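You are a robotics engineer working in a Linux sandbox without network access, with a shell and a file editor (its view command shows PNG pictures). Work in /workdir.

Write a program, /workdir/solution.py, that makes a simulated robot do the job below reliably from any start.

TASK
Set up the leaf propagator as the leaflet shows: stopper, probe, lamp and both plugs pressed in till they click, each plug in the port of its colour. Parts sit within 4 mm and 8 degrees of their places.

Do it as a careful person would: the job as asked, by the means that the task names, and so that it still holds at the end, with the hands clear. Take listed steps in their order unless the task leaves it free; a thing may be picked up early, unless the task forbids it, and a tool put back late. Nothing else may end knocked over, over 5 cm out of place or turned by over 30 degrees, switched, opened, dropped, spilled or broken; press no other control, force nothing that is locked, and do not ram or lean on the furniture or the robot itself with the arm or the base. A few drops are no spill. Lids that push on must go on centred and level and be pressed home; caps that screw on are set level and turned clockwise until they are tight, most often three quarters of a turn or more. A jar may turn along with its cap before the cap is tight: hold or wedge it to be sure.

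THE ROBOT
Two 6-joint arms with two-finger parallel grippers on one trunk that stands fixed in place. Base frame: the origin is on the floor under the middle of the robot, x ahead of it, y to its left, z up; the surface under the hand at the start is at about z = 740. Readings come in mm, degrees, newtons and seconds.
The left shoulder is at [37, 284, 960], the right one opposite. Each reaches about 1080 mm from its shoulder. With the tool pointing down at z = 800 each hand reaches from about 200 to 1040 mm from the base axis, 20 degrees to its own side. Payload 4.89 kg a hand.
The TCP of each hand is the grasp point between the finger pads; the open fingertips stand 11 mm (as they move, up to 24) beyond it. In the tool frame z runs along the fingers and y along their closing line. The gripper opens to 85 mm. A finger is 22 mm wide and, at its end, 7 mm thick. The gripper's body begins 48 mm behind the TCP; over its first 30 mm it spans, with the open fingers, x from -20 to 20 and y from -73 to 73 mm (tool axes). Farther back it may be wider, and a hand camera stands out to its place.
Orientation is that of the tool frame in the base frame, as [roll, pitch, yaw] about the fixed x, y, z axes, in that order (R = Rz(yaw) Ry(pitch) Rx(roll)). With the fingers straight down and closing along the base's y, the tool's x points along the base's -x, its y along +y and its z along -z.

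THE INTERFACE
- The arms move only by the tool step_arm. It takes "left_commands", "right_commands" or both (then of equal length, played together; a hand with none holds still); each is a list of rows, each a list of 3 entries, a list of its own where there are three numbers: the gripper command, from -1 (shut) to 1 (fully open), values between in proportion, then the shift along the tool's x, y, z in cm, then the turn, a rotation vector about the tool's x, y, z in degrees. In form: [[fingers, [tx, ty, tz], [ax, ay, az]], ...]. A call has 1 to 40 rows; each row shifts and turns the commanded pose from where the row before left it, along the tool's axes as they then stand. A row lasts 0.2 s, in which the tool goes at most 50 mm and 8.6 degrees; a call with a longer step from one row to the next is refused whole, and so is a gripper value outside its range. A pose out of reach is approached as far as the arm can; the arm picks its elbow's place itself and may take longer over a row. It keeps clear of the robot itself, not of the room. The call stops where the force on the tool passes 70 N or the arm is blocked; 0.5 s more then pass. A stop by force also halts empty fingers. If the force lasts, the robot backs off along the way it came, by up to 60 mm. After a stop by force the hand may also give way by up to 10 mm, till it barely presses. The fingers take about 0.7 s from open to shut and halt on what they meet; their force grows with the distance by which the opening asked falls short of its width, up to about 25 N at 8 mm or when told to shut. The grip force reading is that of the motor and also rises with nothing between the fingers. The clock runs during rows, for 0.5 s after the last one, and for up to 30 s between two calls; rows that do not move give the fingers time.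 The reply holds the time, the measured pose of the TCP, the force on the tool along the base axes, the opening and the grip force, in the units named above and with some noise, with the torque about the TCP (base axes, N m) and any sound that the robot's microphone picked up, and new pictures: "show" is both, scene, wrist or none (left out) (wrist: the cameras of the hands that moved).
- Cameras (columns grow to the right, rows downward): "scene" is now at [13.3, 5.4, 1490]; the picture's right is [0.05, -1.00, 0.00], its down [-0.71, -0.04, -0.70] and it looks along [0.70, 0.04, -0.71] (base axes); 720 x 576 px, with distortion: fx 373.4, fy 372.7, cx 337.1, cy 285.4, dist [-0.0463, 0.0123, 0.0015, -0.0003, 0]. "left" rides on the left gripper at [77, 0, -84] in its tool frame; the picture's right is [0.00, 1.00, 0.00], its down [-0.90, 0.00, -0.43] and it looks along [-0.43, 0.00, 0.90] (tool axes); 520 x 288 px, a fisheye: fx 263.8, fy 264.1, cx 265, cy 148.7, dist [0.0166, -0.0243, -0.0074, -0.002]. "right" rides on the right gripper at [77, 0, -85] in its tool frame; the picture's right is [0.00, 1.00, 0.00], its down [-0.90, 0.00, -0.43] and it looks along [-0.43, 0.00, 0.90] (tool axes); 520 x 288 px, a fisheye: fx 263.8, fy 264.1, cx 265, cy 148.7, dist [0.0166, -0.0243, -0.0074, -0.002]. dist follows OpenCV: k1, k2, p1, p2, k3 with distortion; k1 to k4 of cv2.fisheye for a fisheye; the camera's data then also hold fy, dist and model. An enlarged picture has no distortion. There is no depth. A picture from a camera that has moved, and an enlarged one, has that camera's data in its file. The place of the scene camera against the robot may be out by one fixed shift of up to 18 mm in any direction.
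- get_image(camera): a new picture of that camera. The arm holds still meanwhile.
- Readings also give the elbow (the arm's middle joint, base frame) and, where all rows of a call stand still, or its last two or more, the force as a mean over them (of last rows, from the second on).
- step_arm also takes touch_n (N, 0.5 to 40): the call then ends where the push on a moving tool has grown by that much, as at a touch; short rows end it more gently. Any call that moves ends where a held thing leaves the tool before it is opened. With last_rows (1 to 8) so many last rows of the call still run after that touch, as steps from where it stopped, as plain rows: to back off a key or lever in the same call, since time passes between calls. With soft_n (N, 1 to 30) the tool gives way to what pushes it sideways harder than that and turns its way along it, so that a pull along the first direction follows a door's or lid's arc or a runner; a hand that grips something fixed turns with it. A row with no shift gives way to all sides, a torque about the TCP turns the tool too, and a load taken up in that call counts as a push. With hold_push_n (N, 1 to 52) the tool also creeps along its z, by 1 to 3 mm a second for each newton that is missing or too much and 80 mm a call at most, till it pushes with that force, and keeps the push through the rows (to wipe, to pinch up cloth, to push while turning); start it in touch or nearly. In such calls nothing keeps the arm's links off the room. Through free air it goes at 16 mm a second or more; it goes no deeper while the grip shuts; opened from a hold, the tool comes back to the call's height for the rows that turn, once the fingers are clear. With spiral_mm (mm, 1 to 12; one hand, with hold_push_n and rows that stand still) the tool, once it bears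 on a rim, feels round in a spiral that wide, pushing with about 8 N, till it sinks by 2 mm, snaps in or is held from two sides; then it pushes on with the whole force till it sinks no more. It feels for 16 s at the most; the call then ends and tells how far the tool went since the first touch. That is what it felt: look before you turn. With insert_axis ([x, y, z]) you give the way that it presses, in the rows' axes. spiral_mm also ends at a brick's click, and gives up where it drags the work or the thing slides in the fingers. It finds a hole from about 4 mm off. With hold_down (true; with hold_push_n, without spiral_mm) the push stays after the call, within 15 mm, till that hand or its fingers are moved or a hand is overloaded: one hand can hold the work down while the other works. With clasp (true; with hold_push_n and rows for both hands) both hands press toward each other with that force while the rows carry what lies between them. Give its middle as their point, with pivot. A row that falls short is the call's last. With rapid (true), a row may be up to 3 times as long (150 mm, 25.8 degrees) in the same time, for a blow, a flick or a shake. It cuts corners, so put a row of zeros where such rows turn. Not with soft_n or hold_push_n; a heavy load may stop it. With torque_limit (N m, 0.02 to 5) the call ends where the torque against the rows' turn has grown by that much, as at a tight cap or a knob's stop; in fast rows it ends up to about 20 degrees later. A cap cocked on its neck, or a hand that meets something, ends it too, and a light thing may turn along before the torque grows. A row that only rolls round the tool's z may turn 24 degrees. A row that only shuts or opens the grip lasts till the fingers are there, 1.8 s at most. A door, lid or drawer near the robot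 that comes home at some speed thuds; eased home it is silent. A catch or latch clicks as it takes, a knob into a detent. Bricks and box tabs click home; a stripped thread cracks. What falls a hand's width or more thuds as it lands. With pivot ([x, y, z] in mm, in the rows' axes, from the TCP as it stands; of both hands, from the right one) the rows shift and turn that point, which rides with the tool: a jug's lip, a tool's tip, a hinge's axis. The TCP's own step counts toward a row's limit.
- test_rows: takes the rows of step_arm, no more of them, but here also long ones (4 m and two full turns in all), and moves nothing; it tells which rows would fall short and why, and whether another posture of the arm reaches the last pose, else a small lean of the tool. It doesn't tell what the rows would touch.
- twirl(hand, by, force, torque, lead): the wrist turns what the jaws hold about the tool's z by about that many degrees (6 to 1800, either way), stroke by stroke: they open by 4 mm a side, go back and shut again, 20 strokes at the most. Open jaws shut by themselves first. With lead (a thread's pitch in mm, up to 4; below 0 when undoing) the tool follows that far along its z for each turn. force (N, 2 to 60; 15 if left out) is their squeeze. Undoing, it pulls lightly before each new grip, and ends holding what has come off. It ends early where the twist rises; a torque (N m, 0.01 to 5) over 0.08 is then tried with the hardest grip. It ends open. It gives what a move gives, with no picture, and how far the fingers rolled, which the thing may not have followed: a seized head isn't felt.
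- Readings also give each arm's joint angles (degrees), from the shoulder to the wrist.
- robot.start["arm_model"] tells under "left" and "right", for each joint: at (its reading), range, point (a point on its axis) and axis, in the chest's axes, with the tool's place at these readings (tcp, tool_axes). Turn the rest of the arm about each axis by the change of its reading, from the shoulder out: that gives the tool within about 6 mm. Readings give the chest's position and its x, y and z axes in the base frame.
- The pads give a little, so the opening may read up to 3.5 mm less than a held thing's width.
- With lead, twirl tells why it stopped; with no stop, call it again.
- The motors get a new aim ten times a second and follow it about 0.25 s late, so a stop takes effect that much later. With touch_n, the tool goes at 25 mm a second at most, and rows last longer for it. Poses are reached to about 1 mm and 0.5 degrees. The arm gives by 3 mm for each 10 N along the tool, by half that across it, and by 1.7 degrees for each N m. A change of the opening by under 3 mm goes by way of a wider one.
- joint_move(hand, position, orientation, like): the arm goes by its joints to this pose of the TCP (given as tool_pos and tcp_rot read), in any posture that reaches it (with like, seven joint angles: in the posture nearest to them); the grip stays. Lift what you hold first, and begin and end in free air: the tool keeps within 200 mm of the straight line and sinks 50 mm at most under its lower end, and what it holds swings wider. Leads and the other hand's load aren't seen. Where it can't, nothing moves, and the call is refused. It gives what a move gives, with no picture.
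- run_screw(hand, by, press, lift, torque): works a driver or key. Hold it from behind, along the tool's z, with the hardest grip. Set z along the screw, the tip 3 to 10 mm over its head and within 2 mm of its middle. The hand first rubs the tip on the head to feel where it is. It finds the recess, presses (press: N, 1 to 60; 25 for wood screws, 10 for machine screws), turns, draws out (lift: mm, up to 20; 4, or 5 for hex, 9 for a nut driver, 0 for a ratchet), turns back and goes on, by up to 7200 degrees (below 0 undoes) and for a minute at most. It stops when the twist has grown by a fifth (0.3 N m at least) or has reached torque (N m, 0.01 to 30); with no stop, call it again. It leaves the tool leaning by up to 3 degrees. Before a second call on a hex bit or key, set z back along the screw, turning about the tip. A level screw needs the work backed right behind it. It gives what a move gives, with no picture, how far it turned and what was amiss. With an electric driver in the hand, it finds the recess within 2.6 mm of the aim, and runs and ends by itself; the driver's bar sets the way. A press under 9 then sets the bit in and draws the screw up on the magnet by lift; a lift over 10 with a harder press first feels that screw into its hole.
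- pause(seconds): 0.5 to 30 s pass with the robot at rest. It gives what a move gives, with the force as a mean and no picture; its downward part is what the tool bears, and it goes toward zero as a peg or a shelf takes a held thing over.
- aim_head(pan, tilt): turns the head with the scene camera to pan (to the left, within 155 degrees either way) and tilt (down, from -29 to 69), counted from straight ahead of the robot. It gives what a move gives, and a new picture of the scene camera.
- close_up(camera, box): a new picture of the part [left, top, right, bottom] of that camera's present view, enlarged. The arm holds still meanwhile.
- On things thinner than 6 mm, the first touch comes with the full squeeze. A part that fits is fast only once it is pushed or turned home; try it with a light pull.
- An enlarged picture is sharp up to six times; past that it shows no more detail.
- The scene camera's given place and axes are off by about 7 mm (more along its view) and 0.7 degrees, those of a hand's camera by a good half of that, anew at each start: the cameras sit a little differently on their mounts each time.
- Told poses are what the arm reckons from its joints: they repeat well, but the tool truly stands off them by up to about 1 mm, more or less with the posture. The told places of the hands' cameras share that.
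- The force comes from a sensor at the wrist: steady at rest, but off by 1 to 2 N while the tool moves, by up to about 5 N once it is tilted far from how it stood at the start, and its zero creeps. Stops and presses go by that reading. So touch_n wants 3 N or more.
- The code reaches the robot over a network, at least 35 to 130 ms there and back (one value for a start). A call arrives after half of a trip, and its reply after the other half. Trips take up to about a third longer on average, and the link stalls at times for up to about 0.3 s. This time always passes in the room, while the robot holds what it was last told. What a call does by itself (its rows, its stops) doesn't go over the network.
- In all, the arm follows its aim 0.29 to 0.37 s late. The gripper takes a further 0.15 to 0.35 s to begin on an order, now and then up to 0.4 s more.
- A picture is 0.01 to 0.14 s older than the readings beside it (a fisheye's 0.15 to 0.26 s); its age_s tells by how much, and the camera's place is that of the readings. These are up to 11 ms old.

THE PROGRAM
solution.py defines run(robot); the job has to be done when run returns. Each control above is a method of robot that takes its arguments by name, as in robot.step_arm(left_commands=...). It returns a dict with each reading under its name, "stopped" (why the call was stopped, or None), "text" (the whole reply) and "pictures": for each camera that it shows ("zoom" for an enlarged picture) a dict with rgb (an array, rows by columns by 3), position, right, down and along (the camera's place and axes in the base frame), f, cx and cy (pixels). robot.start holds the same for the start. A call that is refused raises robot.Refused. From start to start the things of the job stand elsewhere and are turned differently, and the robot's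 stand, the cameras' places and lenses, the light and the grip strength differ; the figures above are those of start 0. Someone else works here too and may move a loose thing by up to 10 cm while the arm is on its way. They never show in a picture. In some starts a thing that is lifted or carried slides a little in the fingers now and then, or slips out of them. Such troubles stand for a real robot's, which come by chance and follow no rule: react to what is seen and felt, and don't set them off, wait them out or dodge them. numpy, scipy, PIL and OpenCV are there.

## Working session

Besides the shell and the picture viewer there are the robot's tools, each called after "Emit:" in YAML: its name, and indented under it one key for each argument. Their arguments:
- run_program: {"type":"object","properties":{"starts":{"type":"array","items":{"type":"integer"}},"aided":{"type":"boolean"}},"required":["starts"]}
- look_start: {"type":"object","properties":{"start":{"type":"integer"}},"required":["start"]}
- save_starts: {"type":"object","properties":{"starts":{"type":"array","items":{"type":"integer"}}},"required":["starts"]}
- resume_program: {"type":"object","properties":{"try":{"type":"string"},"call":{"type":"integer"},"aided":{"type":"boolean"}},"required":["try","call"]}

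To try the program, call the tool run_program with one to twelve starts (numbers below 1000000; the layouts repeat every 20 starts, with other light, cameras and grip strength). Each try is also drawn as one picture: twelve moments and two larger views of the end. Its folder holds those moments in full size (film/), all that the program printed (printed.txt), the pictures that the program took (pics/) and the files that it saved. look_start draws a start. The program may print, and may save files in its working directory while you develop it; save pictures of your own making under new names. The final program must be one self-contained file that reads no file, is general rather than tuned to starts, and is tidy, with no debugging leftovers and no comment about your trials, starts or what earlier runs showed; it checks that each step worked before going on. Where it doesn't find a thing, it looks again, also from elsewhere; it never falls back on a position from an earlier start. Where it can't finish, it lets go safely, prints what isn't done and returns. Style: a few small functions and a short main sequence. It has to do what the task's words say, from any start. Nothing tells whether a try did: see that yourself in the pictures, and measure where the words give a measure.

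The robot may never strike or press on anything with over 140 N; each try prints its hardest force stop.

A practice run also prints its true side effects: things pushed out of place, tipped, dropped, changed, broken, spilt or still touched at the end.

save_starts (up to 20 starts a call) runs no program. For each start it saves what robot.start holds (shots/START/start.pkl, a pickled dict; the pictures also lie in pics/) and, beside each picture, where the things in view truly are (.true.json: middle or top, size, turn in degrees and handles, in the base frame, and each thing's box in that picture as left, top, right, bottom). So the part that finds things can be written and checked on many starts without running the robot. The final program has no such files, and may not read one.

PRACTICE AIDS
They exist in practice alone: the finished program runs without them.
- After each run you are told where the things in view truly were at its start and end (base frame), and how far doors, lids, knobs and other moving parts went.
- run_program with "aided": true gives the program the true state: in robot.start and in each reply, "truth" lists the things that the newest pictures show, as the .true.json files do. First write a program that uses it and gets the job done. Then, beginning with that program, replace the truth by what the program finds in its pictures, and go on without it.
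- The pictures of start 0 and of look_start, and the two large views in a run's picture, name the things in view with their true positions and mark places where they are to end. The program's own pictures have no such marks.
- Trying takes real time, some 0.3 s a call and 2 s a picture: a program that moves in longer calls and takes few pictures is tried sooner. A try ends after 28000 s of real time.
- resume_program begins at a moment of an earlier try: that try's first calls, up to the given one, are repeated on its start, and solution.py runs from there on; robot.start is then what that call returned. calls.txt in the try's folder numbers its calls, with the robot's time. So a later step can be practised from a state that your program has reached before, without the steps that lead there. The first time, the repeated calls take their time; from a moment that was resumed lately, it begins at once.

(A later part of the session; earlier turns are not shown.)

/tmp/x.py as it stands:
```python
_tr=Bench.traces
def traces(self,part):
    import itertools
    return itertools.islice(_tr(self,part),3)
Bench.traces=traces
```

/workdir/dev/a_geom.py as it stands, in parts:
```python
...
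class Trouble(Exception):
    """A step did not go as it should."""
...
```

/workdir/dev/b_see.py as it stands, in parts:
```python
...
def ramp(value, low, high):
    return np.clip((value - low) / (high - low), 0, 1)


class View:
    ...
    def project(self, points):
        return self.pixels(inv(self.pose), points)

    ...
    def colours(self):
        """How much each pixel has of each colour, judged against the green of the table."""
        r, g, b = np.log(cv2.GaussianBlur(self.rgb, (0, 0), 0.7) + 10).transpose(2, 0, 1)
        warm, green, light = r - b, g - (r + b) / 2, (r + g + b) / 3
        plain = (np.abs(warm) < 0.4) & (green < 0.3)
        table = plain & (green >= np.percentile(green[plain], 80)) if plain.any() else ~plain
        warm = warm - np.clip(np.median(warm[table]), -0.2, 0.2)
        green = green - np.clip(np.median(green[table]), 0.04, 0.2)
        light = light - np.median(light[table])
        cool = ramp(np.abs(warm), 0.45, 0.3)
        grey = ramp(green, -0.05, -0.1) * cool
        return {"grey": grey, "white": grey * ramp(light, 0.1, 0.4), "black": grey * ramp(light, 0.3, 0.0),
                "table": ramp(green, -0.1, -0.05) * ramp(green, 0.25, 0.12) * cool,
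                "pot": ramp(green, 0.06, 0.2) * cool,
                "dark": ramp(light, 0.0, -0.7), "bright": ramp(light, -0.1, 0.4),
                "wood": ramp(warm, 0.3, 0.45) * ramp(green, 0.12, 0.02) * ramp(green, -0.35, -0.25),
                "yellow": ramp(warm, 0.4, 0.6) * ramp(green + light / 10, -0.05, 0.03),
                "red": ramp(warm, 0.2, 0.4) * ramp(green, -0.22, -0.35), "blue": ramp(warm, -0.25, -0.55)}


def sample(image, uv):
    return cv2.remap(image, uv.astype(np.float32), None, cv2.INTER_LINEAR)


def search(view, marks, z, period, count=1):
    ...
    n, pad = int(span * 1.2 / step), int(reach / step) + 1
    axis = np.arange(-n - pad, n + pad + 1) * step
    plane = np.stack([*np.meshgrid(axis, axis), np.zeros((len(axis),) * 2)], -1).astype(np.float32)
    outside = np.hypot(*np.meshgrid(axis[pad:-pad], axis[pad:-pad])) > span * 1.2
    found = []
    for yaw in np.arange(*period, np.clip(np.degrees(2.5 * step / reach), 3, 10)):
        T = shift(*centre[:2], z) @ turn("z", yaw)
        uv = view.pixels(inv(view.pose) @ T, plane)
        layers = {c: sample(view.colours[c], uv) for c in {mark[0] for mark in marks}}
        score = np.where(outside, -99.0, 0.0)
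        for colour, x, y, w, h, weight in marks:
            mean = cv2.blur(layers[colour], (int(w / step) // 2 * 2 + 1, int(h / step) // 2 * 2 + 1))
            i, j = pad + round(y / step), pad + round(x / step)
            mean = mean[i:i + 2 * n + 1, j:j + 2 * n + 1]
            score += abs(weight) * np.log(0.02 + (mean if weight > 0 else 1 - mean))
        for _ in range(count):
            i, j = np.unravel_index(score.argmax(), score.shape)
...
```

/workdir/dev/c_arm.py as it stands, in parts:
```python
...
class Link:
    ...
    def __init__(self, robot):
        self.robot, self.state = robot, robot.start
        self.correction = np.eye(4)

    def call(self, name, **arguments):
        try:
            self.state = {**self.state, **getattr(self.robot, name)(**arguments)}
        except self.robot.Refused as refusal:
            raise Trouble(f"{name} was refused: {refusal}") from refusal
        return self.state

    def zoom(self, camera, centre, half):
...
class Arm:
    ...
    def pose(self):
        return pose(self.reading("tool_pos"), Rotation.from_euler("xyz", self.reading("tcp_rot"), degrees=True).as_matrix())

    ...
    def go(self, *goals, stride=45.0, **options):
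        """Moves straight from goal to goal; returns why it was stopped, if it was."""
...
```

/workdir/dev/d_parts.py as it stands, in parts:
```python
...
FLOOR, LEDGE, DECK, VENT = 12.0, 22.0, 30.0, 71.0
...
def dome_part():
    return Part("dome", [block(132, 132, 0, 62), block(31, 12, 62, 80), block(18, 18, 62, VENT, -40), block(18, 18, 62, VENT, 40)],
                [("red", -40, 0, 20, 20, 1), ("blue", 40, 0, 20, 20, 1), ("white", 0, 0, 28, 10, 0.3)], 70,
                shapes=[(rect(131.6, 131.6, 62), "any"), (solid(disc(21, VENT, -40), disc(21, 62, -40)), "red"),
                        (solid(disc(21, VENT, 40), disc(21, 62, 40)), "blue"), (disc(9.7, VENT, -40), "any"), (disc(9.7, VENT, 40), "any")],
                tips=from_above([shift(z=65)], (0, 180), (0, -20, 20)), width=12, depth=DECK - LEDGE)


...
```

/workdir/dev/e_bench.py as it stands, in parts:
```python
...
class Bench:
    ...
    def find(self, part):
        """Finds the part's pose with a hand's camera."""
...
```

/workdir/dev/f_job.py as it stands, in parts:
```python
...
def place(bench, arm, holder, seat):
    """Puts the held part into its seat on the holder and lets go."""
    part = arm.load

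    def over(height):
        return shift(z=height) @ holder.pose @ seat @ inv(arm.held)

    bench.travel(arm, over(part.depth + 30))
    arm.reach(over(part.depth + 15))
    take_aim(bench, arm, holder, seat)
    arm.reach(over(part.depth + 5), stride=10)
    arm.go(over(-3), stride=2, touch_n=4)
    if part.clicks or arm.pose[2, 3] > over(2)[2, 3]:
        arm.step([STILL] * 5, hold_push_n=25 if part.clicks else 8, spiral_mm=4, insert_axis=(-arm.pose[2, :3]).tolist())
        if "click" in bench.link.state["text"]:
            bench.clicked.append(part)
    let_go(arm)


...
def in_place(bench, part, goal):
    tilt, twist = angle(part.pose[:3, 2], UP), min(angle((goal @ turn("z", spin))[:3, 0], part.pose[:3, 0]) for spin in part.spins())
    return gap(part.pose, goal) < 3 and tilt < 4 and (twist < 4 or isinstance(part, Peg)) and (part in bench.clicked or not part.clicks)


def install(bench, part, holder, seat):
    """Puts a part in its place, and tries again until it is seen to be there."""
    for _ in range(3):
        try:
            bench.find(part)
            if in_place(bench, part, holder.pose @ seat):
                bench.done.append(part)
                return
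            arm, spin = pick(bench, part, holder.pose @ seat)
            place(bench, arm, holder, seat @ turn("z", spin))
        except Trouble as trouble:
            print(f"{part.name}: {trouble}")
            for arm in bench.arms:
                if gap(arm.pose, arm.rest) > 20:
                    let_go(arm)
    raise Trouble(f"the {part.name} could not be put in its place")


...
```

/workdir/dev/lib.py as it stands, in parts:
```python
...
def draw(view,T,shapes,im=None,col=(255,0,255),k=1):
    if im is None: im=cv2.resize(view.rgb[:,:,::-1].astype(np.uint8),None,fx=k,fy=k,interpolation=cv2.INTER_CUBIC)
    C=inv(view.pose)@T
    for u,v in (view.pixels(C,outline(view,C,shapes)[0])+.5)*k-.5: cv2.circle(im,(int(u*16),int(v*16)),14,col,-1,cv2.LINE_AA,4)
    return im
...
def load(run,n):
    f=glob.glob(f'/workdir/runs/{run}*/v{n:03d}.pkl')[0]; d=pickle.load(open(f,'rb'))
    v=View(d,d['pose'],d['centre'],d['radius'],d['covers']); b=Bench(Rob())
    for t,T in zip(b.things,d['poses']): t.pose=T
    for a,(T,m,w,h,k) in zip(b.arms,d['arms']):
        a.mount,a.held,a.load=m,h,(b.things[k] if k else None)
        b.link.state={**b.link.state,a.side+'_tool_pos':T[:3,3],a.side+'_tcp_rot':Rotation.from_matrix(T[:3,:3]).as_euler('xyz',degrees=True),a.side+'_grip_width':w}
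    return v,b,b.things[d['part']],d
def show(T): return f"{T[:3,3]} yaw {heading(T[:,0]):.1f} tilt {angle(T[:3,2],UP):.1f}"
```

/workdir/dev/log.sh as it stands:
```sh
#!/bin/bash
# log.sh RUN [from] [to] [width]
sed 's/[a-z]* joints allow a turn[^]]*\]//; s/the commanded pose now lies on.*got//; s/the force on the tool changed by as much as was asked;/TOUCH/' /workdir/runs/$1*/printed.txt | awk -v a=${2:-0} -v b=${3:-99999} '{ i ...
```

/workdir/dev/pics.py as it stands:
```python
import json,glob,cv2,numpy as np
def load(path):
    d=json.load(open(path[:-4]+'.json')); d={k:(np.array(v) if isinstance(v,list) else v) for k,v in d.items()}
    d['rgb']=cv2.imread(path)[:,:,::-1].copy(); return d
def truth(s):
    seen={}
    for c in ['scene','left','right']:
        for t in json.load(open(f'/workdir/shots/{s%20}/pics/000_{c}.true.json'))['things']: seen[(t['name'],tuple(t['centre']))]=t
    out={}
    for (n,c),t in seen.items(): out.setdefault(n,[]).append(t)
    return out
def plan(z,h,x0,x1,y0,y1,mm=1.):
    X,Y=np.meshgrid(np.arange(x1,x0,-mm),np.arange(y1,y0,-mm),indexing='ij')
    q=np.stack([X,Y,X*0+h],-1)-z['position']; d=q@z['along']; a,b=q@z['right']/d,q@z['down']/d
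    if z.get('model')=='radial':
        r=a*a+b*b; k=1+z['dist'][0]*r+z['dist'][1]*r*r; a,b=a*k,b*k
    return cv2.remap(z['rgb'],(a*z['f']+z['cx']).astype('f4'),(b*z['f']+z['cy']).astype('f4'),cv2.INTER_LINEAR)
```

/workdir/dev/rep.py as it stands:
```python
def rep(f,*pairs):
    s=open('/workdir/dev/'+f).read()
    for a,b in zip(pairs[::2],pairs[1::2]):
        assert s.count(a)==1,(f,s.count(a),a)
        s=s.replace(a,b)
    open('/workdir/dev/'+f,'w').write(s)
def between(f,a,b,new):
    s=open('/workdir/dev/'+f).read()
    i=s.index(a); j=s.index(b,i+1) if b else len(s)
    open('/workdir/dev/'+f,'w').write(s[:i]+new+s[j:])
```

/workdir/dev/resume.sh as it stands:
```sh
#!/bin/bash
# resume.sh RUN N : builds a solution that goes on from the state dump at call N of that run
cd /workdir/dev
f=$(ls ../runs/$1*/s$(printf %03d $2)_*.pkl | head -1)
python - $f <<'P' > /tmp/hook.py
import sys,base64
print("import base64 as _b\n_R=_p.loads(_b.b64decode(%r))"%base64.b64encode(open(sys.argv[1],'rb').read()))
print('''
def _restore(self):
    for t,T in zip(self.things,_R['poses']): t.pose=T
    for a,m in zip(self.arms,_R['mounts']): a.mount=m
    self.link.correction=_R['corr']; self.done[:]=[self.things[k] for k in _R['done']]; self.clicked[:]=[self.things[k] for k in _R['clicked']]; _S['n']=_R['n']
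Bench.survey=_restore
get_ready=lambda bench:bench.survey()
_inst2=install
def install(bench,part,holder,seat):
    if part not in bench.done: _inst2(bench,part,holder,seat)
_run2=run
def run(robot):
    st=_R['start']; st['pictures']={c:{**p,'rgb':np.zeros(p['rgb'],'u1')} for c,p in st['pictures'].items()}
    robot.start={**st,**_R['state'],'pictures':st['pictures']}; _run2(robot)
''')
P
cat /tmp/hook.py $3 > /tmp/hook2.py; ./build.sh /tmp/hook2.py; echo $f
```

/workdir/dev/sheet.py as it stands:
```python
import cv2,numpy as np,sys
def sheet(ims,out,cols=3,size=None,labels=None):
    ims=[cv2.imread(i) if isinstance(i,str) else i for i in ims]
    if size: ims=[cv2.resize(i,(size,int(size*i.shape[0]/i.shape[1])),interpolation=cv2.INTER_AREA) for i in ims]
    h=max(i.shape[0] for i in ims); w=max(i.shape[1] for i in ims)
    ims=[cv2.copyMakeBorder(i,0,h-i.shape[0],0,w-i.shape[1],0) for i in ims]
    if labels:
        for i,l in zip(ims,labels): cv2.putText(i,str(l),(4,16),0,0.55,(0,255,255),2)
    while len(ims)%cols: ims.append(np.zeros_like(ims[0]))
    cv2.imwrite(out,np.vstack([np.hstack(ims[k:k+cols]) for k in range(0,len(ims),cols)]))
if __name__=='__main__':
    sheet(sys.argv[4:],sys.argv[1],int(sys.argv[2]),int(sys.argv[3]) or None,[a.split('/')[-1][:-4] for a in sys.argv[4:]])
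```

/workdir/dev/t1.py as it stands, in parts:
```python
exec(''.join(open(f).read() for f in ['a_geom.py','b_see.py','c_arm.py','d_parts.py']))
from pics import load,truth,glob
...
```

View /tmp/a.png

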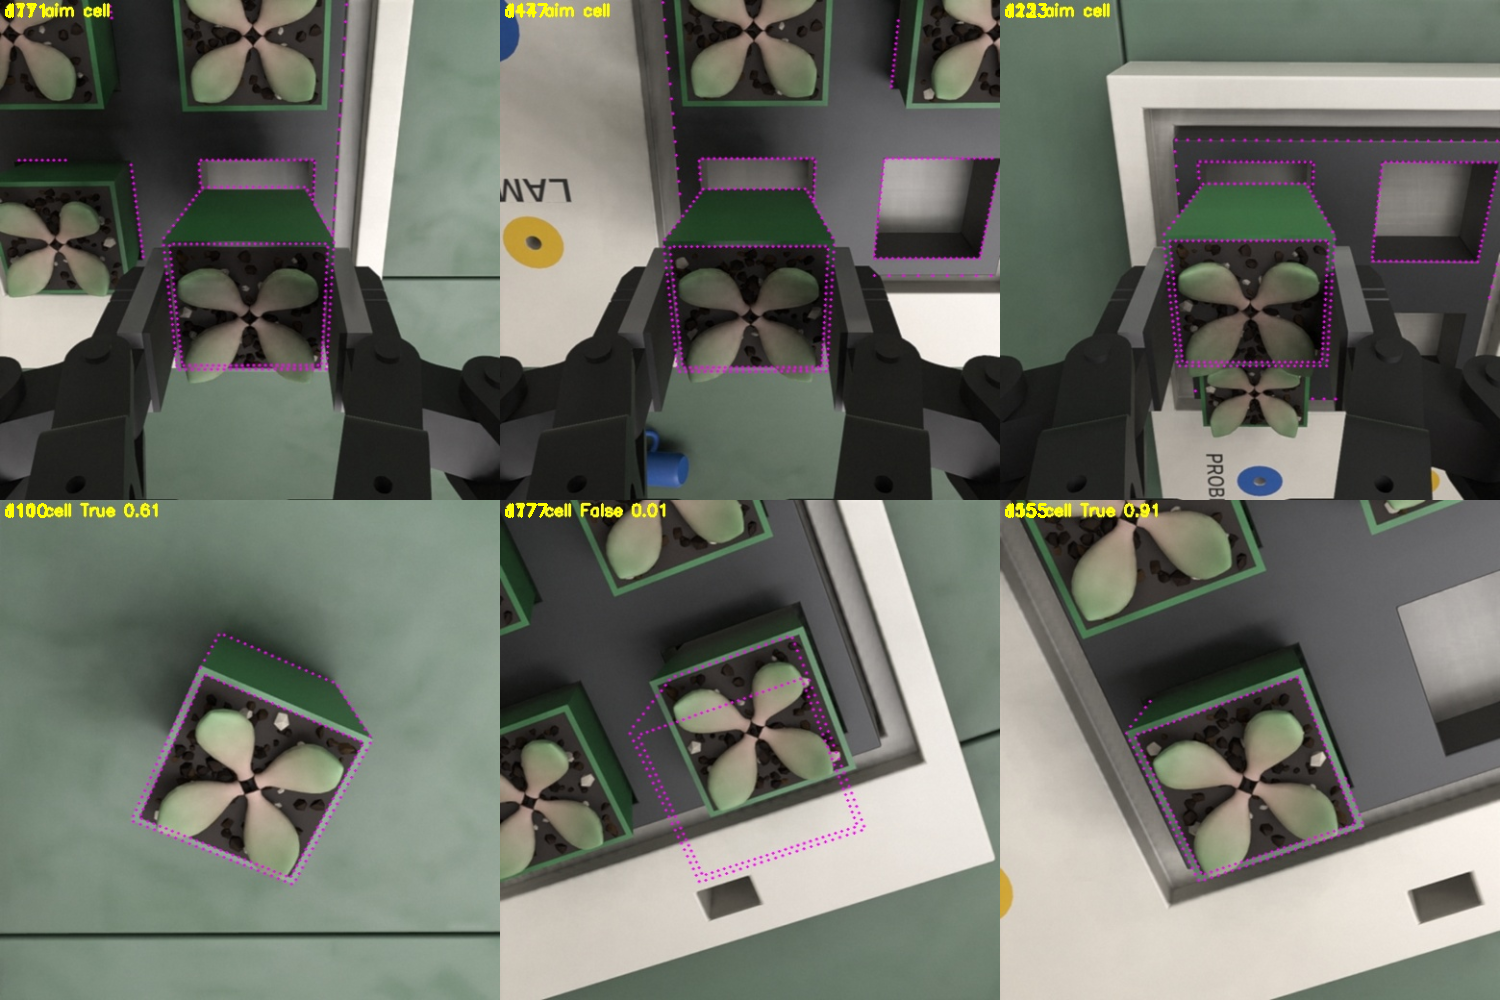

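```bash
cd /workdir/dev; cat > t8.py <<'E'
from lib import *
import sys
for run in ('014_start7','014_start4','013'):
  out=[]
  for f in sorted(glob.glob(f'../runs/{run}*/v*.pkl'))[:34]:
    n=int(f[-7:-4]); v,b,p,d=load(run,n)
    r, g, bb = np.log(cv2.GaussianBlur(v.rgb, (0, 0), 0.7) + 10).transpose(2, 0, 1)
    warm, green, light = r - bb, g - (r + bb) / 2, (r + g + bb) / 3
    plain = (np.abs(warm) < 0.4) & (green < 0.3)
    table = plain & (green >= np.percentile(green[plain], 80))
    side='L' if np.linalg.norm(d['arms'][0][0][:3,3]-v.pose[:3,3])<130 else 'R'
    out.append(f"{side}{n}:{np.median(warm[table]):.2f},{np.median(green[table]):.2f},{np.median(light[table]):.1f},{np.percentile(light,99):.1f}")
  print(run,' '.join(out))
E
python t8.py; ls ../runs/014_start4/s*.pkl
```

```text
014_start7 R28:-0.03,0.15,4.5,5.5 R31:0.00,0.17,4.2,5.0 R34:-0.03,0.14,4.6,5.0 R37:0.01,0.16,4.0,4.6 R40:0.02,0.11,4.1,4.9 L44:0.01,0.15,4.2,4.9 L48:0.01,0.15,4.4,5.0 L57:-0.00,0.13,4.5,5.5 L65:-0.01,0.13,4.7,5.6 L68:-0.02,0.15,4.7,5.1 L72:-0.02,0.15,4.6,5.1 L82:-0.02,0.15,4.8,5.0 L84:-0.02,0.16,4.6,5.4 L86:-0.02,0.16,4.6,5.0 L90:-0.01,0.15,4.6,5.1 L99:0.01,0.13,4.3,5.5 L107:0.08,0.10,4.3,5.4 L110:-0.01,0.13,4.8,5.2 L114:-0.02,0.15,4.7,5.1 L123:-0.01,0.15,4.6,5.4 L131:-0.00,0.12,4.8,5.5 L134:-0.02,0.13,4.9,5.3 L138:-0.02,0.15,4.8,5.3 L147:0.01,0.12,4.7,5.5 L155:0.11,0.11,4.8,5.5 L158:-0.03,0.14,4.9,5.3 L162:-0.03,0.15,4.9,5.4 L171:-0.00,0.13,4.8,5.5 L177:-0.00,0.13,4.8,5.5 L179:-0.01,0.15,4.6,5.5 L185:0.00,0.12,4.9,5.6 L187:-0.00,0.15,4.6,5.5 L189:0.00,0.11,4.9,5.5 L192:-0.01,0.14,4.7,5.5
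014_start4 R28:-0.03,0.16,4.5,5.5 R31:0.01,0.17,3.9,4.9 R34:-0.04,0.15,4.5,5.4 R37:0.01,0.16,4.0,4.8 R40:-0.00,0.12,4.3,4.8 L44:-0.01,0.16,4.1,4.9 L48:-0.02,0.15,4.3,4.9 L57:-0.03,0.14,4.4,5.3 L65:-0.04,0.13,4.6,5.5 L68:-0.05,0.13,4.7,5.1 L72:-0.05,0.14,4.8,5.2 L81:-0.01,0.12,4.5,5.5 L89:0.06,0.08,4.6,5.4 L92:-0.05,0.13,4.9,5.4 L96:-0.05,0.14,4.8,5.3 L105:-0.02,0.13,4.4,5.5 L113:0.04,0.12,4.3,5.3 L116:-0.05,0.13,4.8,5.1 L120:-0.05,0.15,4.7,5.1 L129:-0.04,0.14,4.7,5.4 L137:-0.04,0.11,4.8,5.4 L140:-0.02,0.16,4.4,4.9 L144:-0.02,0.16,4.4,4.8 L153:-0.03,0.14,4.4,5.5 L161:-0.02,0.14,4.6,5.4 L164:-0.05,0.13,5.0,5.5 L168:-0.05,0.15,4.8,5.5 L179:-0.05,0.14,4.9,5.5 L183:-0.05,0.15,4.8,5.4 L194:-0.05,0.14,4.8,5.5 L198:-0.05,0.15,4.8,5.4
013 R28:0.07,0.15,4.4,5.5 L32:0.06,0.08,4.7,5.5 L34:0.05,0.14,4.8,5.5 R45:0.09,0.17,4.1,4.7 R48:0.07,0.16,4.4,4.8 R51:0.11,0.15,3.5,4.6 R54:0.12,0.13,3.9,4.9 L58:0.05,0.13,4.9,5.5 L62:0.04,0.13,4.8,5.4 L72:0.05,0.13,4.8,5.5 L76:0.05,0.13,4.7,5.0 L85:0.04,0.15,4.7,5.4 L93:0.06,0.12,4.7,5.5 L96:0.03,0.12,5.1,5.4 L100:0.03,0.13,4.8,5.3 L109:0.08,0.11,4.7,5.6 L117:0.09,0.07,4.9,5.6 L120:0.04,0.14,4.7,5.3 L124:0.04,0.14,4.7,5.3 L133:0.07,0.12,4.4,5.6 L141:0.13,0.12,4.6,5.6 L144:0.04,0.12,4.9,5.3 L148:0.04,0.15,4.8,5.3 L160:0.06,0.13,4.8,5.5 L162:0.06,0.15,4.6,5.5 L168:0.04,0.12,4.9,5.5 L170:0.05,0.15,4.7,5.5 L173:0.05,0.13,4.8,5.6 L175:0.05,0.15,4.7,5.5 L184:0.06,0.13,4.6,5.5 L186:0.05,0.15,4.7,5.5 L189:0.04,0.16,4.8,5.4 L191:0.04,0.14,4.9,5.5 L197:0.04,0.15,5.0,5.6
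../runs/014_start4/s040_grid.pkl
../runs/014_start4/s065_cell.pkl
../runs/014_start4/s089_cell.pkl
../runs/014_start4/s113_cell.pkl
../runs/014_start4/s137_cell.pkl
../runs/014_start4/s161_dome.pkl
```

```bash
cd /workdir/dev; python - <<'E'
from rep import *
rep('b_see.py','"dark": ramp(light, 0.0, -0.7), "bright": ramp(light, -0.1, 0.4),','"dark": -light / 0.7, "bright": light / 0.5 + 0.2,',
 'layers = {c: sample(view.colours[c], uv) for','layers = {c: sample(view.colours[c], uv).clip(0, 1) for')
rep('d_parts.py','width=12, depth=DECK - LEDGE)','width=12, depth=40)')
E
./resume.sh 014_start4 161 /tmp/x.py
```

```text
1090 ../solution.py
../runs/014_start4/s161_dome.pkl
```

Emit:
resume_program:
  try: "014_start4"
  call: 161
  aided: true

```text
start 4: the program ran to its end; ended at 468 s after 92 calls; force stops 0; side effects: none; picture: runs/015_start4/film.png
truly, at the start (base frame, mm): cell grid middle [848.0, 66.0, 750.0], turned -11.0 degrees; leaf cutting cell middle [525.0, 441.0, 765.0], turned 96.0 degrees; leaf cutting cell middle [431.0, 262.0, 765.0], turned 5.0 degrees; leaf cutting cell middle [663.0, 300.0, 765.0], turned 105.0 degrees; leaf cutting cell middle [861.0, 266.0, 765.0], turned -90.0 degrees; clear dome middle [680.0, 443.0, 780.0], turned -93.0 degrees; vent stopper middle [741.0, -361.0, 774.0], turned -86.0 degrees; blue probe middle [556.0, -115.0, 748.0], turned -137.0 degrees; grow lamp middle [651.0, -138.0, 835.0], turned -86.0 degrees; yellow plug middle [695.0, -204.0, 779.0], turned -86.0 degrees; blue plug middle [704.0, -324.0, 779.0], turned -86.0 degrees; probe lead middle [564.0, -265.0, 749.0]; parts block middle [710.0, -246.0, 756.0], turned -86.0 degrees; lamp lead middle [603.0, -184.0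, 755.0]; propagator leaflet middle [881.0, -323.0, 873.0], turned -89.0 degrees; propagator base middle [598.0, 35.0, 755.0], turned -90.0 degrees
truly, at the end (base frame, mm): cell grid middle [585.0, 70.0, 762.0], turned 0.0 degrees; leaf cutting cell middle [554.0, 39.0, 777.0], turned 90.0 degrees; leaf cutting cell middle [616.0, 39.0, 777.0], turned 0.0 degrees; leaf cutting cell middle [616.0, 102.0, 777.0], turned 90.0 degrees; leaf cutting cell middle [553.0, 100.0, 777.0], turned -90.0 degrees; clear dome middle [584.0, 71.0, 802.0], turned -90.0 degrees; vent stopper middle [584.0, 111.0, 836.0], turned -101.0 degrees; blue probe middle [556.0, -115.0, 748.0], turned -137.0 degrees; grow lamp middle [651.0, -138.0, 835.0], turned -86.0 degrees; yellow plug middle [695.0, -204.0, 779.0], turned -86.0 degrees; blue plug middle [704.0, -324.0, 779.0], turned -86.0 degrees; propagator base middle [598.0, 35.0, 755.0], turned -90.0 degrees; lamp lead middle [603.0, -184.0, 755.0]; parts block middle [710.0, -246.0, 756.0], turned -86.0 degrees; probe lead middle [564.0, -265.0, 749.0]
d bears again, or is held from two sides; the commanded pose is now the measured one
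[229 235s] left 1  [585.4 104.3 855.8] F [ 0.   1.  -0.2] w 31.5 | 
[230 238s] left 6  [585.5 105.  905.9] F [-0.1  0.4 -0.3] w 31.5 | 
[231 240s] left 1  [585.5 105.1 905.9] F [ 0.3  0.5 -0.7] w 85.2 | 
[232 244s] left 12  [573.8 109.3 935.4] F [-0.1  0.2 -0.4] w 85.2 | 
[234 247s] see stopper True 0.71 [586.9 108.4 830.7] yaw -10.1 tilt 0.5 true [585.0, 109.0, 836.0] yaw -106.0 tilt 0 err [ 1.9 -0.6 -3. ]
[234 248s] plan stopper left roll 72 lean 1 (80,)
[235 253s] left 12  [588.  107.8 938.7] F [-0.2  0.6  0.3] w 85.2 | 
[236 255s] left 1  [587.9 107.7 938.8] F [-0.2  0.4  0. ] w 60.0 | 
[238 259s] see stopper True 0.60 [585.1 105.  825.7] yaw -0.0 tilt 1.4 true [585.0, 109.0, 836.0] yaw -106.0 tilt 0 err [ 0. -4. -8.]
[239 261s] left 2  [582.7 104.3 913.6] F [0.4 0.2 0. ] w 39.2 | 
[240 262s] left 1  [582.7 104.3 913.7] F [0.2 0.  0.2] w 39.2 | 
[241 266s] left 7 {'touch_n': 6} [585.  104.3 854.1] F [0.8 0.2 0.3] w 39.2 | 
[242 270s] left 1  [584.6 104.2 856.1] F [-0.8  0.6  4.6] w 18.8 | 
[243 275s] left 7  [585.1 104.7 894.3] F [ 0.3  0.2 -0.5] w 18.8 | 
[244 277s] left 2  [586.2 109.2 903.5] F [ 0.3  1.  -0.4] w 18.8 | 
[245 279s] left 2  [585.1 109.3 887.1] F [ 0.5  0.5 -0.1] w 18.8 | 
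[247 284s] aim stopper 0.75 held moved [ 0.  -0.2 -3.1] [ 0.   0.7 -0. ] holder moved [-0.1 -0.  -0. ] true [585.0, 114.0, 868.0] yaw -106.0 tilt 1 err [-0.1 -4.9 -3.6] | holder true [586.0, 69.0, 802.0] yaw -90.0 tilt 0 err [-0.3 -0.1  0.7]
[248 286s] left 3  [586.5 109.5 874.8] F [0.1 1.4 0.1] w 18.8 | 
[249 290s] left 11 {'touch_n': 4} [585.6 109.8 864.7] F [-0.1  0.1  1.2] w 18.8 | stopped in row 7 (left hand): the force on the tool changed by as much as was asked; the commanded pose now lies on the row's line, as far along as the tool got
[250 310s] left 5 {'hold_push_n': 25, 'spiral_mm': 4, 'insert_axis': array([ 0., -0.,  1.])} [583.4 107.4 856.1] F [-0.1 -0.1  1.9] w 18.8 | the left tool went since the first touch: [-2.0, -2.0, -8.1] stopped in row 5 (left hand): it sank and bears again, or is held from two sides; the commanded pose is now the measured one
[251 312s] left 1  [583.4 107.8 855.4] F [-0.1  1.   0.7] w 31.2 | 
[252 315s] left 6  [583.4 108.  905.8] F [ 0.4  0.7 -0.7] w 31.2 | 
[253 316s] left 1  [583.4 108.  905.7] F [ 0.3  0.2 -0.9] w 85.2 | 
Stopped: the stopper could not be put in its place
Not done: stopper, probe, lamp, blue plug, yellow plug
[253 316s] end
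```

```bash
cd /workdir; dev/log.sh 015 160 233 330; cd runs/015*; ls d*.jpg; python ../../dev/sheet.py /tmp/a.png 4 400 $(ls d*.jpg | sed -n '3,14p')
```

```text
[161 0s] === install dome
[164 7s] see dome True 0.87 [679.  442.7 740.9] yaw -93.3 tilt 0.2 true [680.0, 443.0, 780.0] yaw -93.0 tilt 0 err [-1.2 -0.2  0.9]
[164 7s] plan dome left roll 108 lean 0 (0,)
[168 19s] see dome True 1.00 [680.1 442.3 740. ] yaw -93.1 tilt 0.5 true [680.0, 443.0, 780.0] yaw -93.0 tilt 0 err [ 0.  -0.4 -0. ]
[171 28s] left 8 {'touch_n': 6} [679.9 443.  829.5] F [0.3 0.5 0.2] w 32.0 | 
[177 46s] aim dome 0.97 held moved [ 0.7  0.2 -1.1] [-0.1  0.5  0.1] holder moved [ 0.7  0.5 -0. ] true [584.0, 71.0, 858.0] yaw -90.0 tilt 1 err [ 0.8 -0.4  0.8] | holder true [598.0, 35.0, 755.0] yaw -90.0 tilt 0 err [1.  0.1 0.2]
[179 59s] left 25 {'touch_n': 4} [585.5  69.9 850.6] F [ 0.5  0.2 -0.5] w 12.0 | stopped in row 25 (left hand): TOUCH 
[185 73s] see dome True 0.97 [585.4  68.8 762.8] yaw -90.0 tilt 0.3 true [585.0, 69.0, 802.0] yaw -90.0 tilt 0 err [0.5 0.1 0.8]
[185 73s] === install stopper
[189 84s] see stopper True 0.96 [ 741.2 -360.6  772.2] yaw 0.0 tilt 0.6 true [741.0, -361.0, 774.0] yaw -86.0 tilt 0 err [0.2 0.4 0.5]
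[189 86s] plan stopper right roll -106 lean 1 (80,)
[193 95s] see stopper True 0.97 [ 740.6 -360.1  771.7] yaw 0.0 tilt 0.9 true [741.0, -361.0, 774.0] yaw -86.0 tilt 0 err [-0.3  0.9 -0. ]
[196 101s] right 8 {'touch_n': 6} [ 741.2 -361.3  799.7] F [ 0.2 -0.5  0.6] w 39.2 | 
[202 127s] aim stopper 0.70 held moved [-1.9 -0.5 -0.3] [ 0.  -2.4 -0. ] holder moved [-0.4  1.  -0.1] true [586.0, 109.0, 863.0] yaw -96.0 tilt 1 err [ 0.3  1.7 -0.8] | holder true [585.0, 69.0, 802.0] yaw -90.0 tilt 0 err [0.1 1.1 0.7]
[204 135s] right 11 {'touch_n': 4} [584.6 110.4 859.6] F [0.3 2.6 2.7] w 18.8 | heard: snap
[205 156s] right 5 {'hold_push_n': 25, 'spiral_mm': 4, 'insert_axis': array([-0.,  0.,  1.])} [585.3 110.7 859.4] F [ 0.  -0.6  2. ] w 18.8 | the right tool went since the first touch: [0.6, 0.2, -0.3] stopped in row 5 (right hand): it sank and bears again, or is held from two sides; the commanded pose is now the measured one
[212 173s] see stopper True 0.83 [590.  107.5 825.8] yaw -0.0 tilt 1.3 true [586.0, 109.0, 835.0] yaw -96.0 tilt 0 err [ 4.  -1.4 -6.9]
[212 174s] plan stopper left roll 63 lean 1 (80,)
[216 184s] see stopper True 0.65 [586.8 105.6 826. ] yaw -0.0 tilt 0.7 true [586.0, 109.0, 835.0] yaw -96.0 tilt 0 err [ 0.8 -3.4 -6.7]
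[219 192s] left 8 {'touch_n': 6} [586.4 104.7 854.5] F [-0.1  0.8  0. ] w 38.8 | 
[220 195s] left 1  [586.8 104.8 856.1] F [0.7 0.6 2.9] w 18.8 | heard: pop
[225 207s] aim stopper 0.78 held moved [ 1.1 -0.1 -2.3] [-0.   0.8 -0. ] holder moved [ 0.8 -1.1 -0. ] true [584.0, 115.0, 867.0] yaw -106.0 tilt 1 err [ 0.4 -4.  -2.3] | holder true [586.0, 69.0, 802.0] yaw -90.0 tilt 0 err [-0.1 -0.1  0.7]
[227 213s] left 11 {'touch_n': 4} [585.8 108.6 866.1] F [0.8 0.3 0.6] w 18.8 | stopped in row 7 (left hand): TOUCH 
[228 232s] left 5 {'hold_push_n': 25, 'spiral_mm': 4, 'insert_axis': array([ 0., -0.,  1.])} [585.5 104.2 856.3] F [-0.4  0.5  1.5] w 18.8 | the left tool went since the first touch: [-0.5, -4.2, -9.7] stopped in row 5 (left hand): it sank and bears again, or is held from two sides; the commanded pose is now the measured one
d164.jpg
d168.jpg
d177.jpg
d185.jpg
d189.jpg
d193.jpg
d202.jpg
d212.jpg
d216.jpg
d225.jpg
d234.jpg
d238.jpg
d247.jpg
```

View /tmp/a.png

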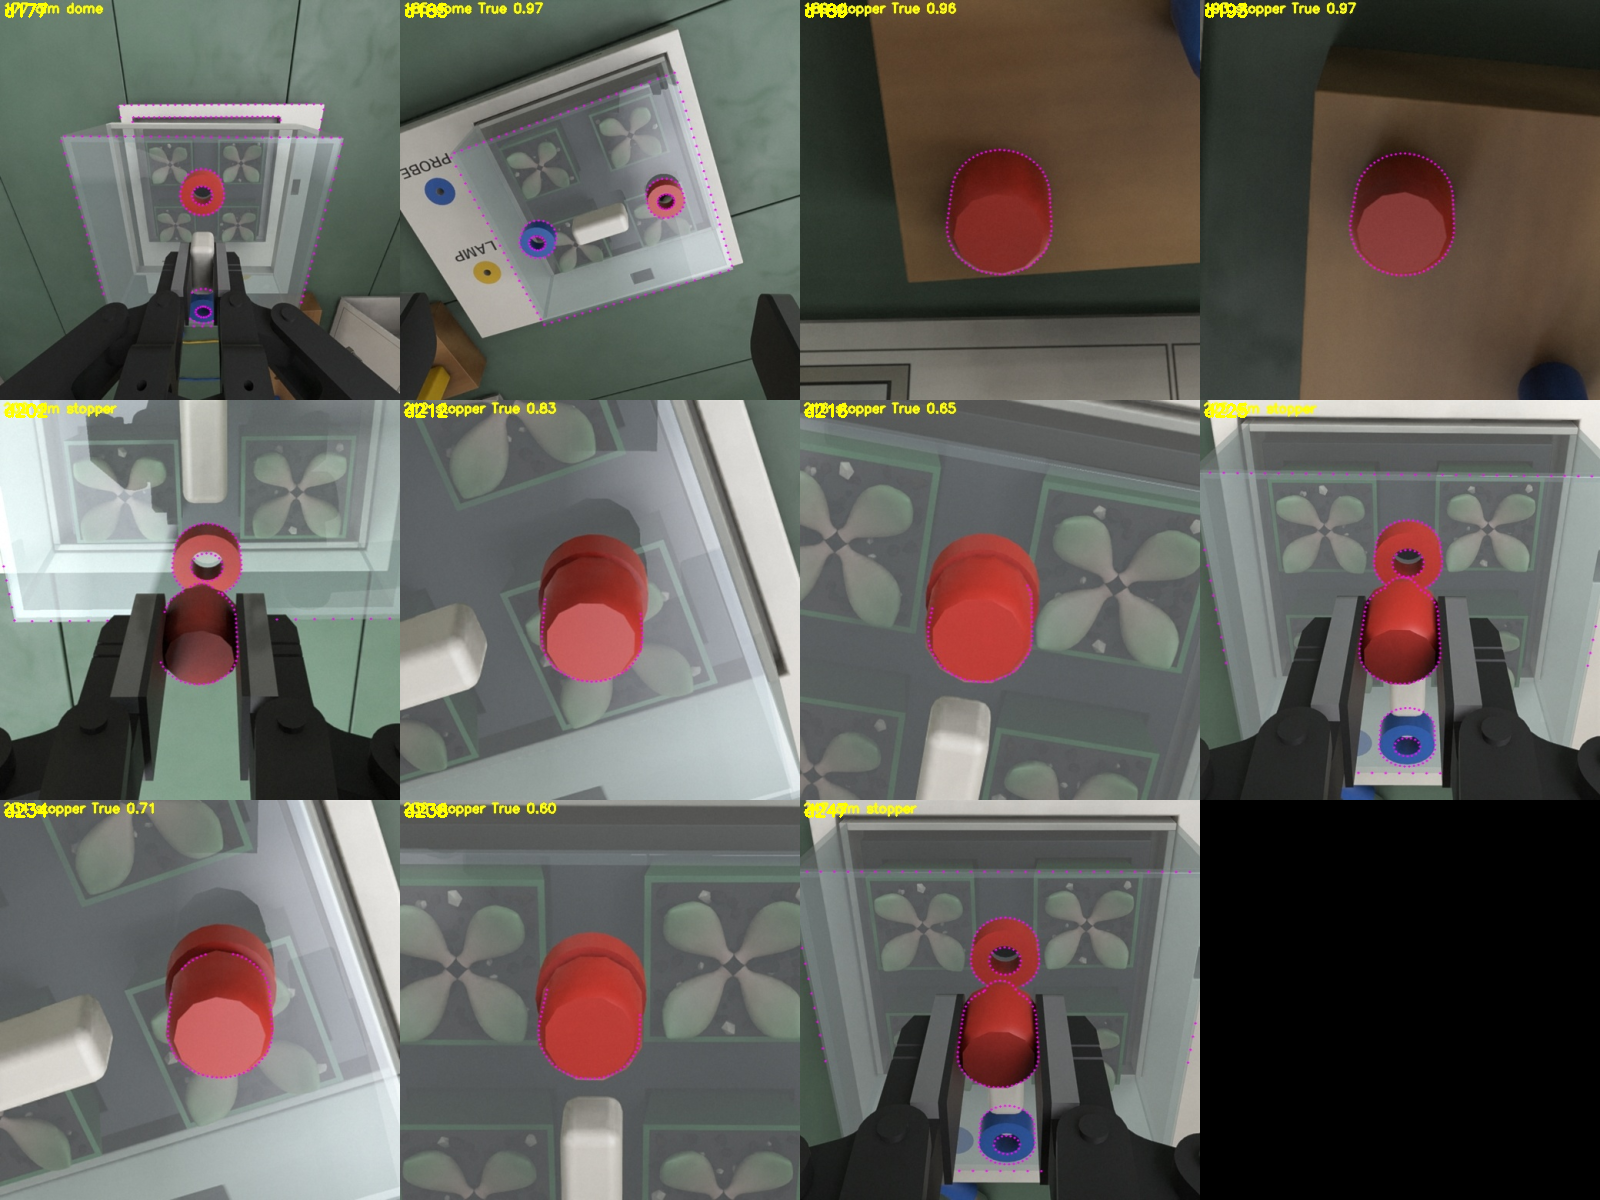

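```bash
cd /workdir/dev; python - <<'E'
from rep import *
rep('c_arm.py','''        self.correction = np.eye(4)
''','''        self.correction, self.sounds = np.eye(4), []
''','''            raise Trouble(f"{name} was refused: {refusal}") from refusal
''','''            raise Trouble(f"{name} was refused: {refusal}") from refusal
        self.sounds += [line for line in self.state["text"].splitlines() if line.startswith("heard")]
''')
rep('f_job.py','''    arm.go(over(-3), stride=2, touch_n=4)
    if part.clicks or arm.pose[2, 3] > over(2)[2, 3]:
''','''    bench.link.sounds.clear()
    arm.go(over(-3), stride=2, touch_n=4)
    if part.clicks and not bench.link.sounds or arm.pose[2, 3] > over(2)[2, 3]:
''','''        if "click" in bench.link.state["text"]:
            bench.clicked.append(part)
''','''    if any("snap" in line or "click" in line for line in bench.link.sounds):
        bench.clicked.append(part)
''','''            bench.find(part)
            if in_place(bench, part, holder.pose @ seat):
''','''            if part not in bench.clicked: bench.find(part)
            if part in bench.clicked or in_place(bench, part, holder.pose @ seat):
''')
E
./resume.sh 015 185 /tmp/x.py
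```

```text
1092 ../solution.py
../runs/015_start4/s185_stopper.pkl
```

Emit:
resume_program:
  try: "015_start4"
  call: 185
  aided: true

```text
start 4: the program ran to its end; ended at 407 s after 41 calls; force stops 0; side effects: none; picture: runs/016_start4/film.png
truly, at the start (base frame, mm): cell grid middle [848.0, 66.0, 750.0], turned -11.0 degrees; leaf cutting cell middle [525.0, 441.0, 765.0], turned 96.0 degrees; leaf cutting cell middle [431.0, 262.0, 765.0], turned 5.0 degrees; leaf cutting cell middle [663.0, 300.0, 765.0], turned 105.0 degrees; leaf cutting cell middle [861.0, 266.0, 765.0], turned -90.0 degrees; clear dome middle [680.0, 443.0, 780.0], turned -93.0 degrees; vent stopper middle [741.0, -361.0, 774.0], turned -86.0 degrees; blue probe middle [556.0, -115.0, 748.0], turned -137.0 degrees; grow lamp middle [651.0, -138.0, 835.0], turned -86.0 degrees; yellow plug middle [695.0, -204.0, 779.0], turned -86.0 degrees; blue plug middle [704.0, -324.0, 779.0], turned -86.0 degrees; probe lead middle [564.0, -265.0, 749.0]; parts block middle [710.0, -246.0, 756.0], turned -86.0 degrees; lamp lead middle [603.0, -184.0, 755.0]; propagator leaflet middle [881.0, -323.0, 873.0], turned -89.0 degrees; propagator base middle [598.0, 35.0, 755.0], turned -90.0 degrees
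truly, at the end (base frame, mm): cell grid middle [585.0, 70.0, 762.0], turned 0.0 degrees; leaf cutting cell middle [554.0, 39.0, 777.0], turned 90.0 degrees; leaf cutting cell middle [616.0, 39.0, 777.0], turned 0.0 degrees; leaf cutting cell middle [616.0, 102.0, 777.0], turned 90.0 degrees; leaf cutting cell middle [553.0, 100.0, 777.0], turned -90.0 degrees; clear dome middle [584.0, 71.0, 802.0], turned -90.0 degrees; vent stopper middle [584.0, 111.0, 835.0], turned -96.0 degrees; blue probe middle [556.0, -115.0, 748.0], turned -137.0 degrees; grow lamp middle [651.0, -138.0, 835.0], turned -86.0 degrees; yellow plug middle [695.0, -204.0, 779.0], turned -86.0 degrees; blue plug middle [704.0, -324.0, 779.0], turned -86.0 degrees; lamp lead middle [603.0, -184.0, 755.0]; probe lead middle [564.0, -265.0, 749.0]; propagator base middle [598.0, 35.0, 755.0], turned -90.0 degrees; parts block middle [710.0, -246.0, 756.0], turned -86.0 degrees; propagator leaflet middle [881.0, -323.0, 873.0], turned -89.0 degrees
0, 863.0] yaw -97.0 tilt 1 err [-0.5  3.4 -1.5] | holder true [585.0, 69.0, 802.0] yaw -90.0 tilt 0 err [0.1 1.2 0.7]
[203 63s] right 2  [585.3 108.1 878.2] F [ 0.2 -0.2  0.2] w 18.8 | 
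[204 66s] right 11 {'touch_n': 4} [584.7 108.  869.8] F [ 0.3 -0.2  0.8] w 18.8 | stopped in row 7 (right hand): the force on the tool changed by as much as was asked; the commanded pose now lies on the row's line, as far along as the tool got
[205 89s] right 5 {'hold_push_n': 25, 'spiral_mm': 4, 'insert_axis': array([-0.,  0.,  1.])} [583.2 112.2 858.9] F [ 0.5 -0.4  1.3] w 18.8 | the right tool went since the first touch: [-1.4, 4.1, -10.7] heard: snap stopped in row 5 (right hand): it sank and bears again, or is held from two sides; the commanded pose is now the measured one
[206 92s] right 1  [583.2 112.2 858.9] F [-0.1 -0.7  0.3] w 30.5 | 
[207 95s] right 6  [583.4 113.5 908.9] F [-0.1 -0.6 -0.4] w 30.5 | 
[208 97s] right 1  [583.4 113.5 908.8] F [-0.2 -0.5  0. ] w 85.2 | 
[208 97s] === install probe
[209 101s] right 12  [ 510.6 -131.1  925.4] F [ 0.  -0.1  0.2] w 85.2 | 
[211 104s] see probe True 0.89 [ 557.5 -119.2  749.6] yaw -61.1 tilt 78.3 true [556.0, -115.0, 748.0] yaw -137.0 tilt 78 err [-1.1 -0.1  2.6]
probe: no way to take the probe
[212 105s] right 1  [ 510.6 -131.   925.2] F [ 0.1 -0.1  0.4] w 85.2 | 
[213 107s] right 6  [ 510.8 -130.9  975.6] F [ 0.1 -0.6  0.2] w 85.2 | 
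[214 108s] right 1  [ 510.8 -130.9  975.7] F [-0.1 -0.5  0.4] w 85.2 | 
[215 110s] right 3  [ 510.  -131.1  926.4] F [ 0.  -0.4  0.8] w 85.2 | 
[217 112s] see probe True 0.87 [ 557.5 -119.3  750.1] yaw -60.9 tilt 77.7 true [556.0, -115.0, 748.0] yaw -137.0 tilt 78 err [-1.2 -0.1  3.1]
probe: no way to take the probe
[218 113s] right 1  [ 510.  -131.1  926.5] F [ 0.2 -0.3  0.5] w 85.2 | 
[219 115s] right 7  [ 510.1 -131.2  976.8] F [ 0.1 -0.2 -0.1] w 85.2 | 
[220 116s] right 1  [ 510.1 -131.2  976.7] F [ 0.1 -0.4  0. ] w 85.2 | 
[221 119s] right 3  [ 510.2 -132.   926.8] F [ 0.  -0.5  0.7] w 85.2 | 
[223 121s] see probe True 0.89 [ 557.1 -119.2  750.3] yaw -60.9 tilt 77.6 true [556.0, -115.0, 748.0] yaw -137.0 tilt 78 err [-1.5 -0.1  3.4]
probe: no way to take the probe
[224 123s] right 1  [ 510.2 -132.   926.9] F [ 0.1 -0.2  0.4] w 85.2 | 
[225 125s] right 7  [ 510.7 -131.5  976.6] F [-0.2 -0.1  0. ] w 85.2 | 
[226 126s] right 1  [ 510.7 -131.5  976.5] F [-0.2 -0.1 -0.1] w 85.2 | 
Stopped: the probe could not be put in its place
Not done: probe, lamp, blue plug, yellow plug
[226 126s] end
```

```bash
cd /workdir; dev/log.sh 016 186 205 330; cd runs/016*; python ../../dev/sheet.py /tmp/a.png 3 520 d202.jpg d211.jpg ../015_start4/d202.jpg
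```

```text
[189 11s] see stopper True 0.97 [ 741.1 -360.8  772.2] yaw 0.0 tilt 0.7 true [741.0, -361.0, 774.0] yaw -86.0 tilt 0 err [0.1 0.2 0.5]
[189 12s] plan stopper right roll -106 lean 1 (80,)
[193 23s] see stopper True 0.96 [ 740.7 -360.3  771.8] yaw 0.0 tilt 1.1 true [741.0, -361.0, 774.0] yaw -86.0 tilt 0 err [-0.3  0.6  0.1]
[196 30s] right 8 {'touch_n': 6} [ 741.  -361.5  799. ] F [ 0.  -0.4  0.5] w 39.2 | 
[202 60s] aim stopper 0.70 held moved [-3.1 -0.2  0.4] [ 0.  -1.4 -0. ] holder moved [-0.4  1.2 -0.1] true [586.0, 109.0, 863.0] yaw -97.0 tilt 1 err [-0.5  3.4 -1.5] | holder true [585.0, 69.0, 802.0] yaw -90.0 tilt 0 err [0.1 1.2 0.7]
[204 66s] right 11 {'touch_n': 4} [584.7 108.  869.8] F [ 0.3 -0.2  0.8] w 18.8 | stopped in row 7 (right hand): TOUCH 
[205 89s] right 5 {'hold_push_n': 25, 'spiral_mm': 4, 'insert_axis': array([-0.,  0.,  1.])} [583.2 112.2 858.9] F [ 0.5 -0.4  1.3] w 18.8 | the right tool went since the first touch: [-1.4, 4.1, -10.7] heard: snap stopped in row 5 (right hand): it sank and bears again, or is held from two sides; the commanded pose is now the me
```

View /tmp/a.png

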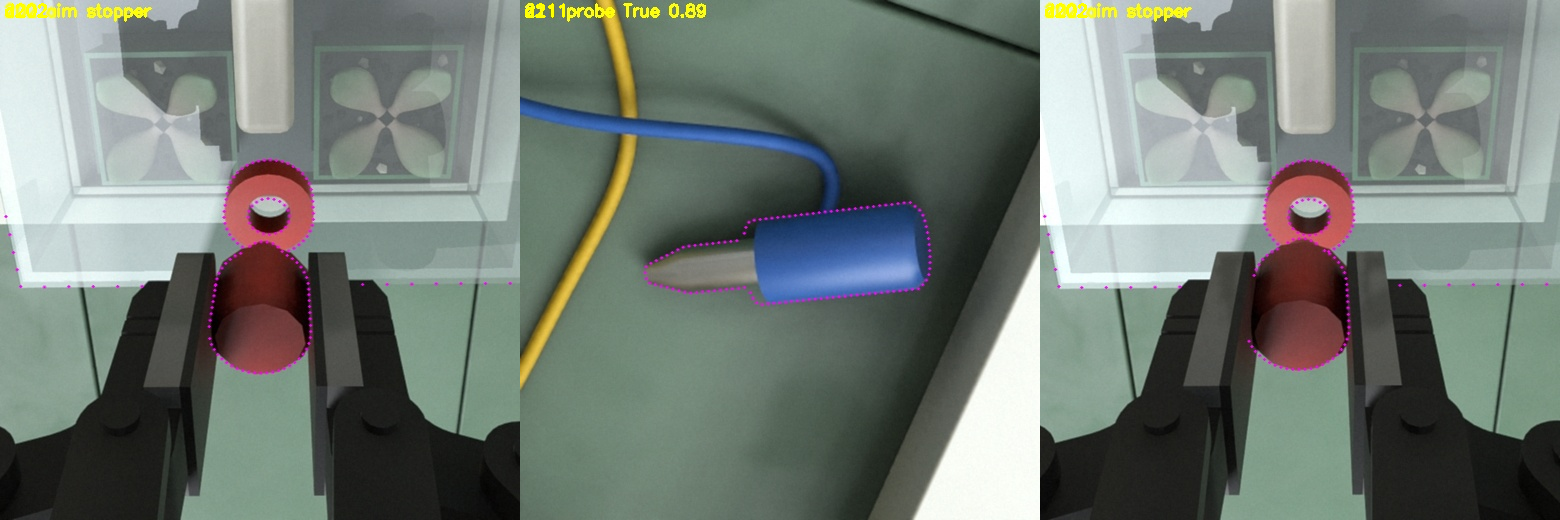

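```bash
cd /workdir/dev; cat > t9.py <<'E'
from lib import *
ims=[]
for run,n in (('016',202),('015',202),('015',225)):
    v,b,p,d=load(run,n); arm=[a for a in b.arms if a.load][0]
    T=arm.pose@d['held0']; print(d['held0'][:3,3],arm.held[:3,3],show(T))
    im=draw(v,T,p.shapes,k=3); u=(v.project(T[:3,3])*3).astype(int)
    c=im[u[1]-200:u[1]+350,u[0]-250:u[0]+250]; ims.append(np.clip((c/255.)**.6*255,0,255).astype('u1'))
sheet(ims,'/tmp/a.png',3)
E
python t9.py
```

```text
[-0.   -0.   28.22] [-3.1  -0.25 28.64] [585.3  109.35 859.68] yaw -10.1 tilt 0.5
[-0.   -0.   28.22] [-1.93 -0.5  27.89] [585.8  108.86 859.58] yaw -9.9 tilt 0.7
[ 0.    0.   28.22] [ 1.11 -0.13 25.92] [584.6  109.9  860.08] yaw -9.6 tilt 0.4
```

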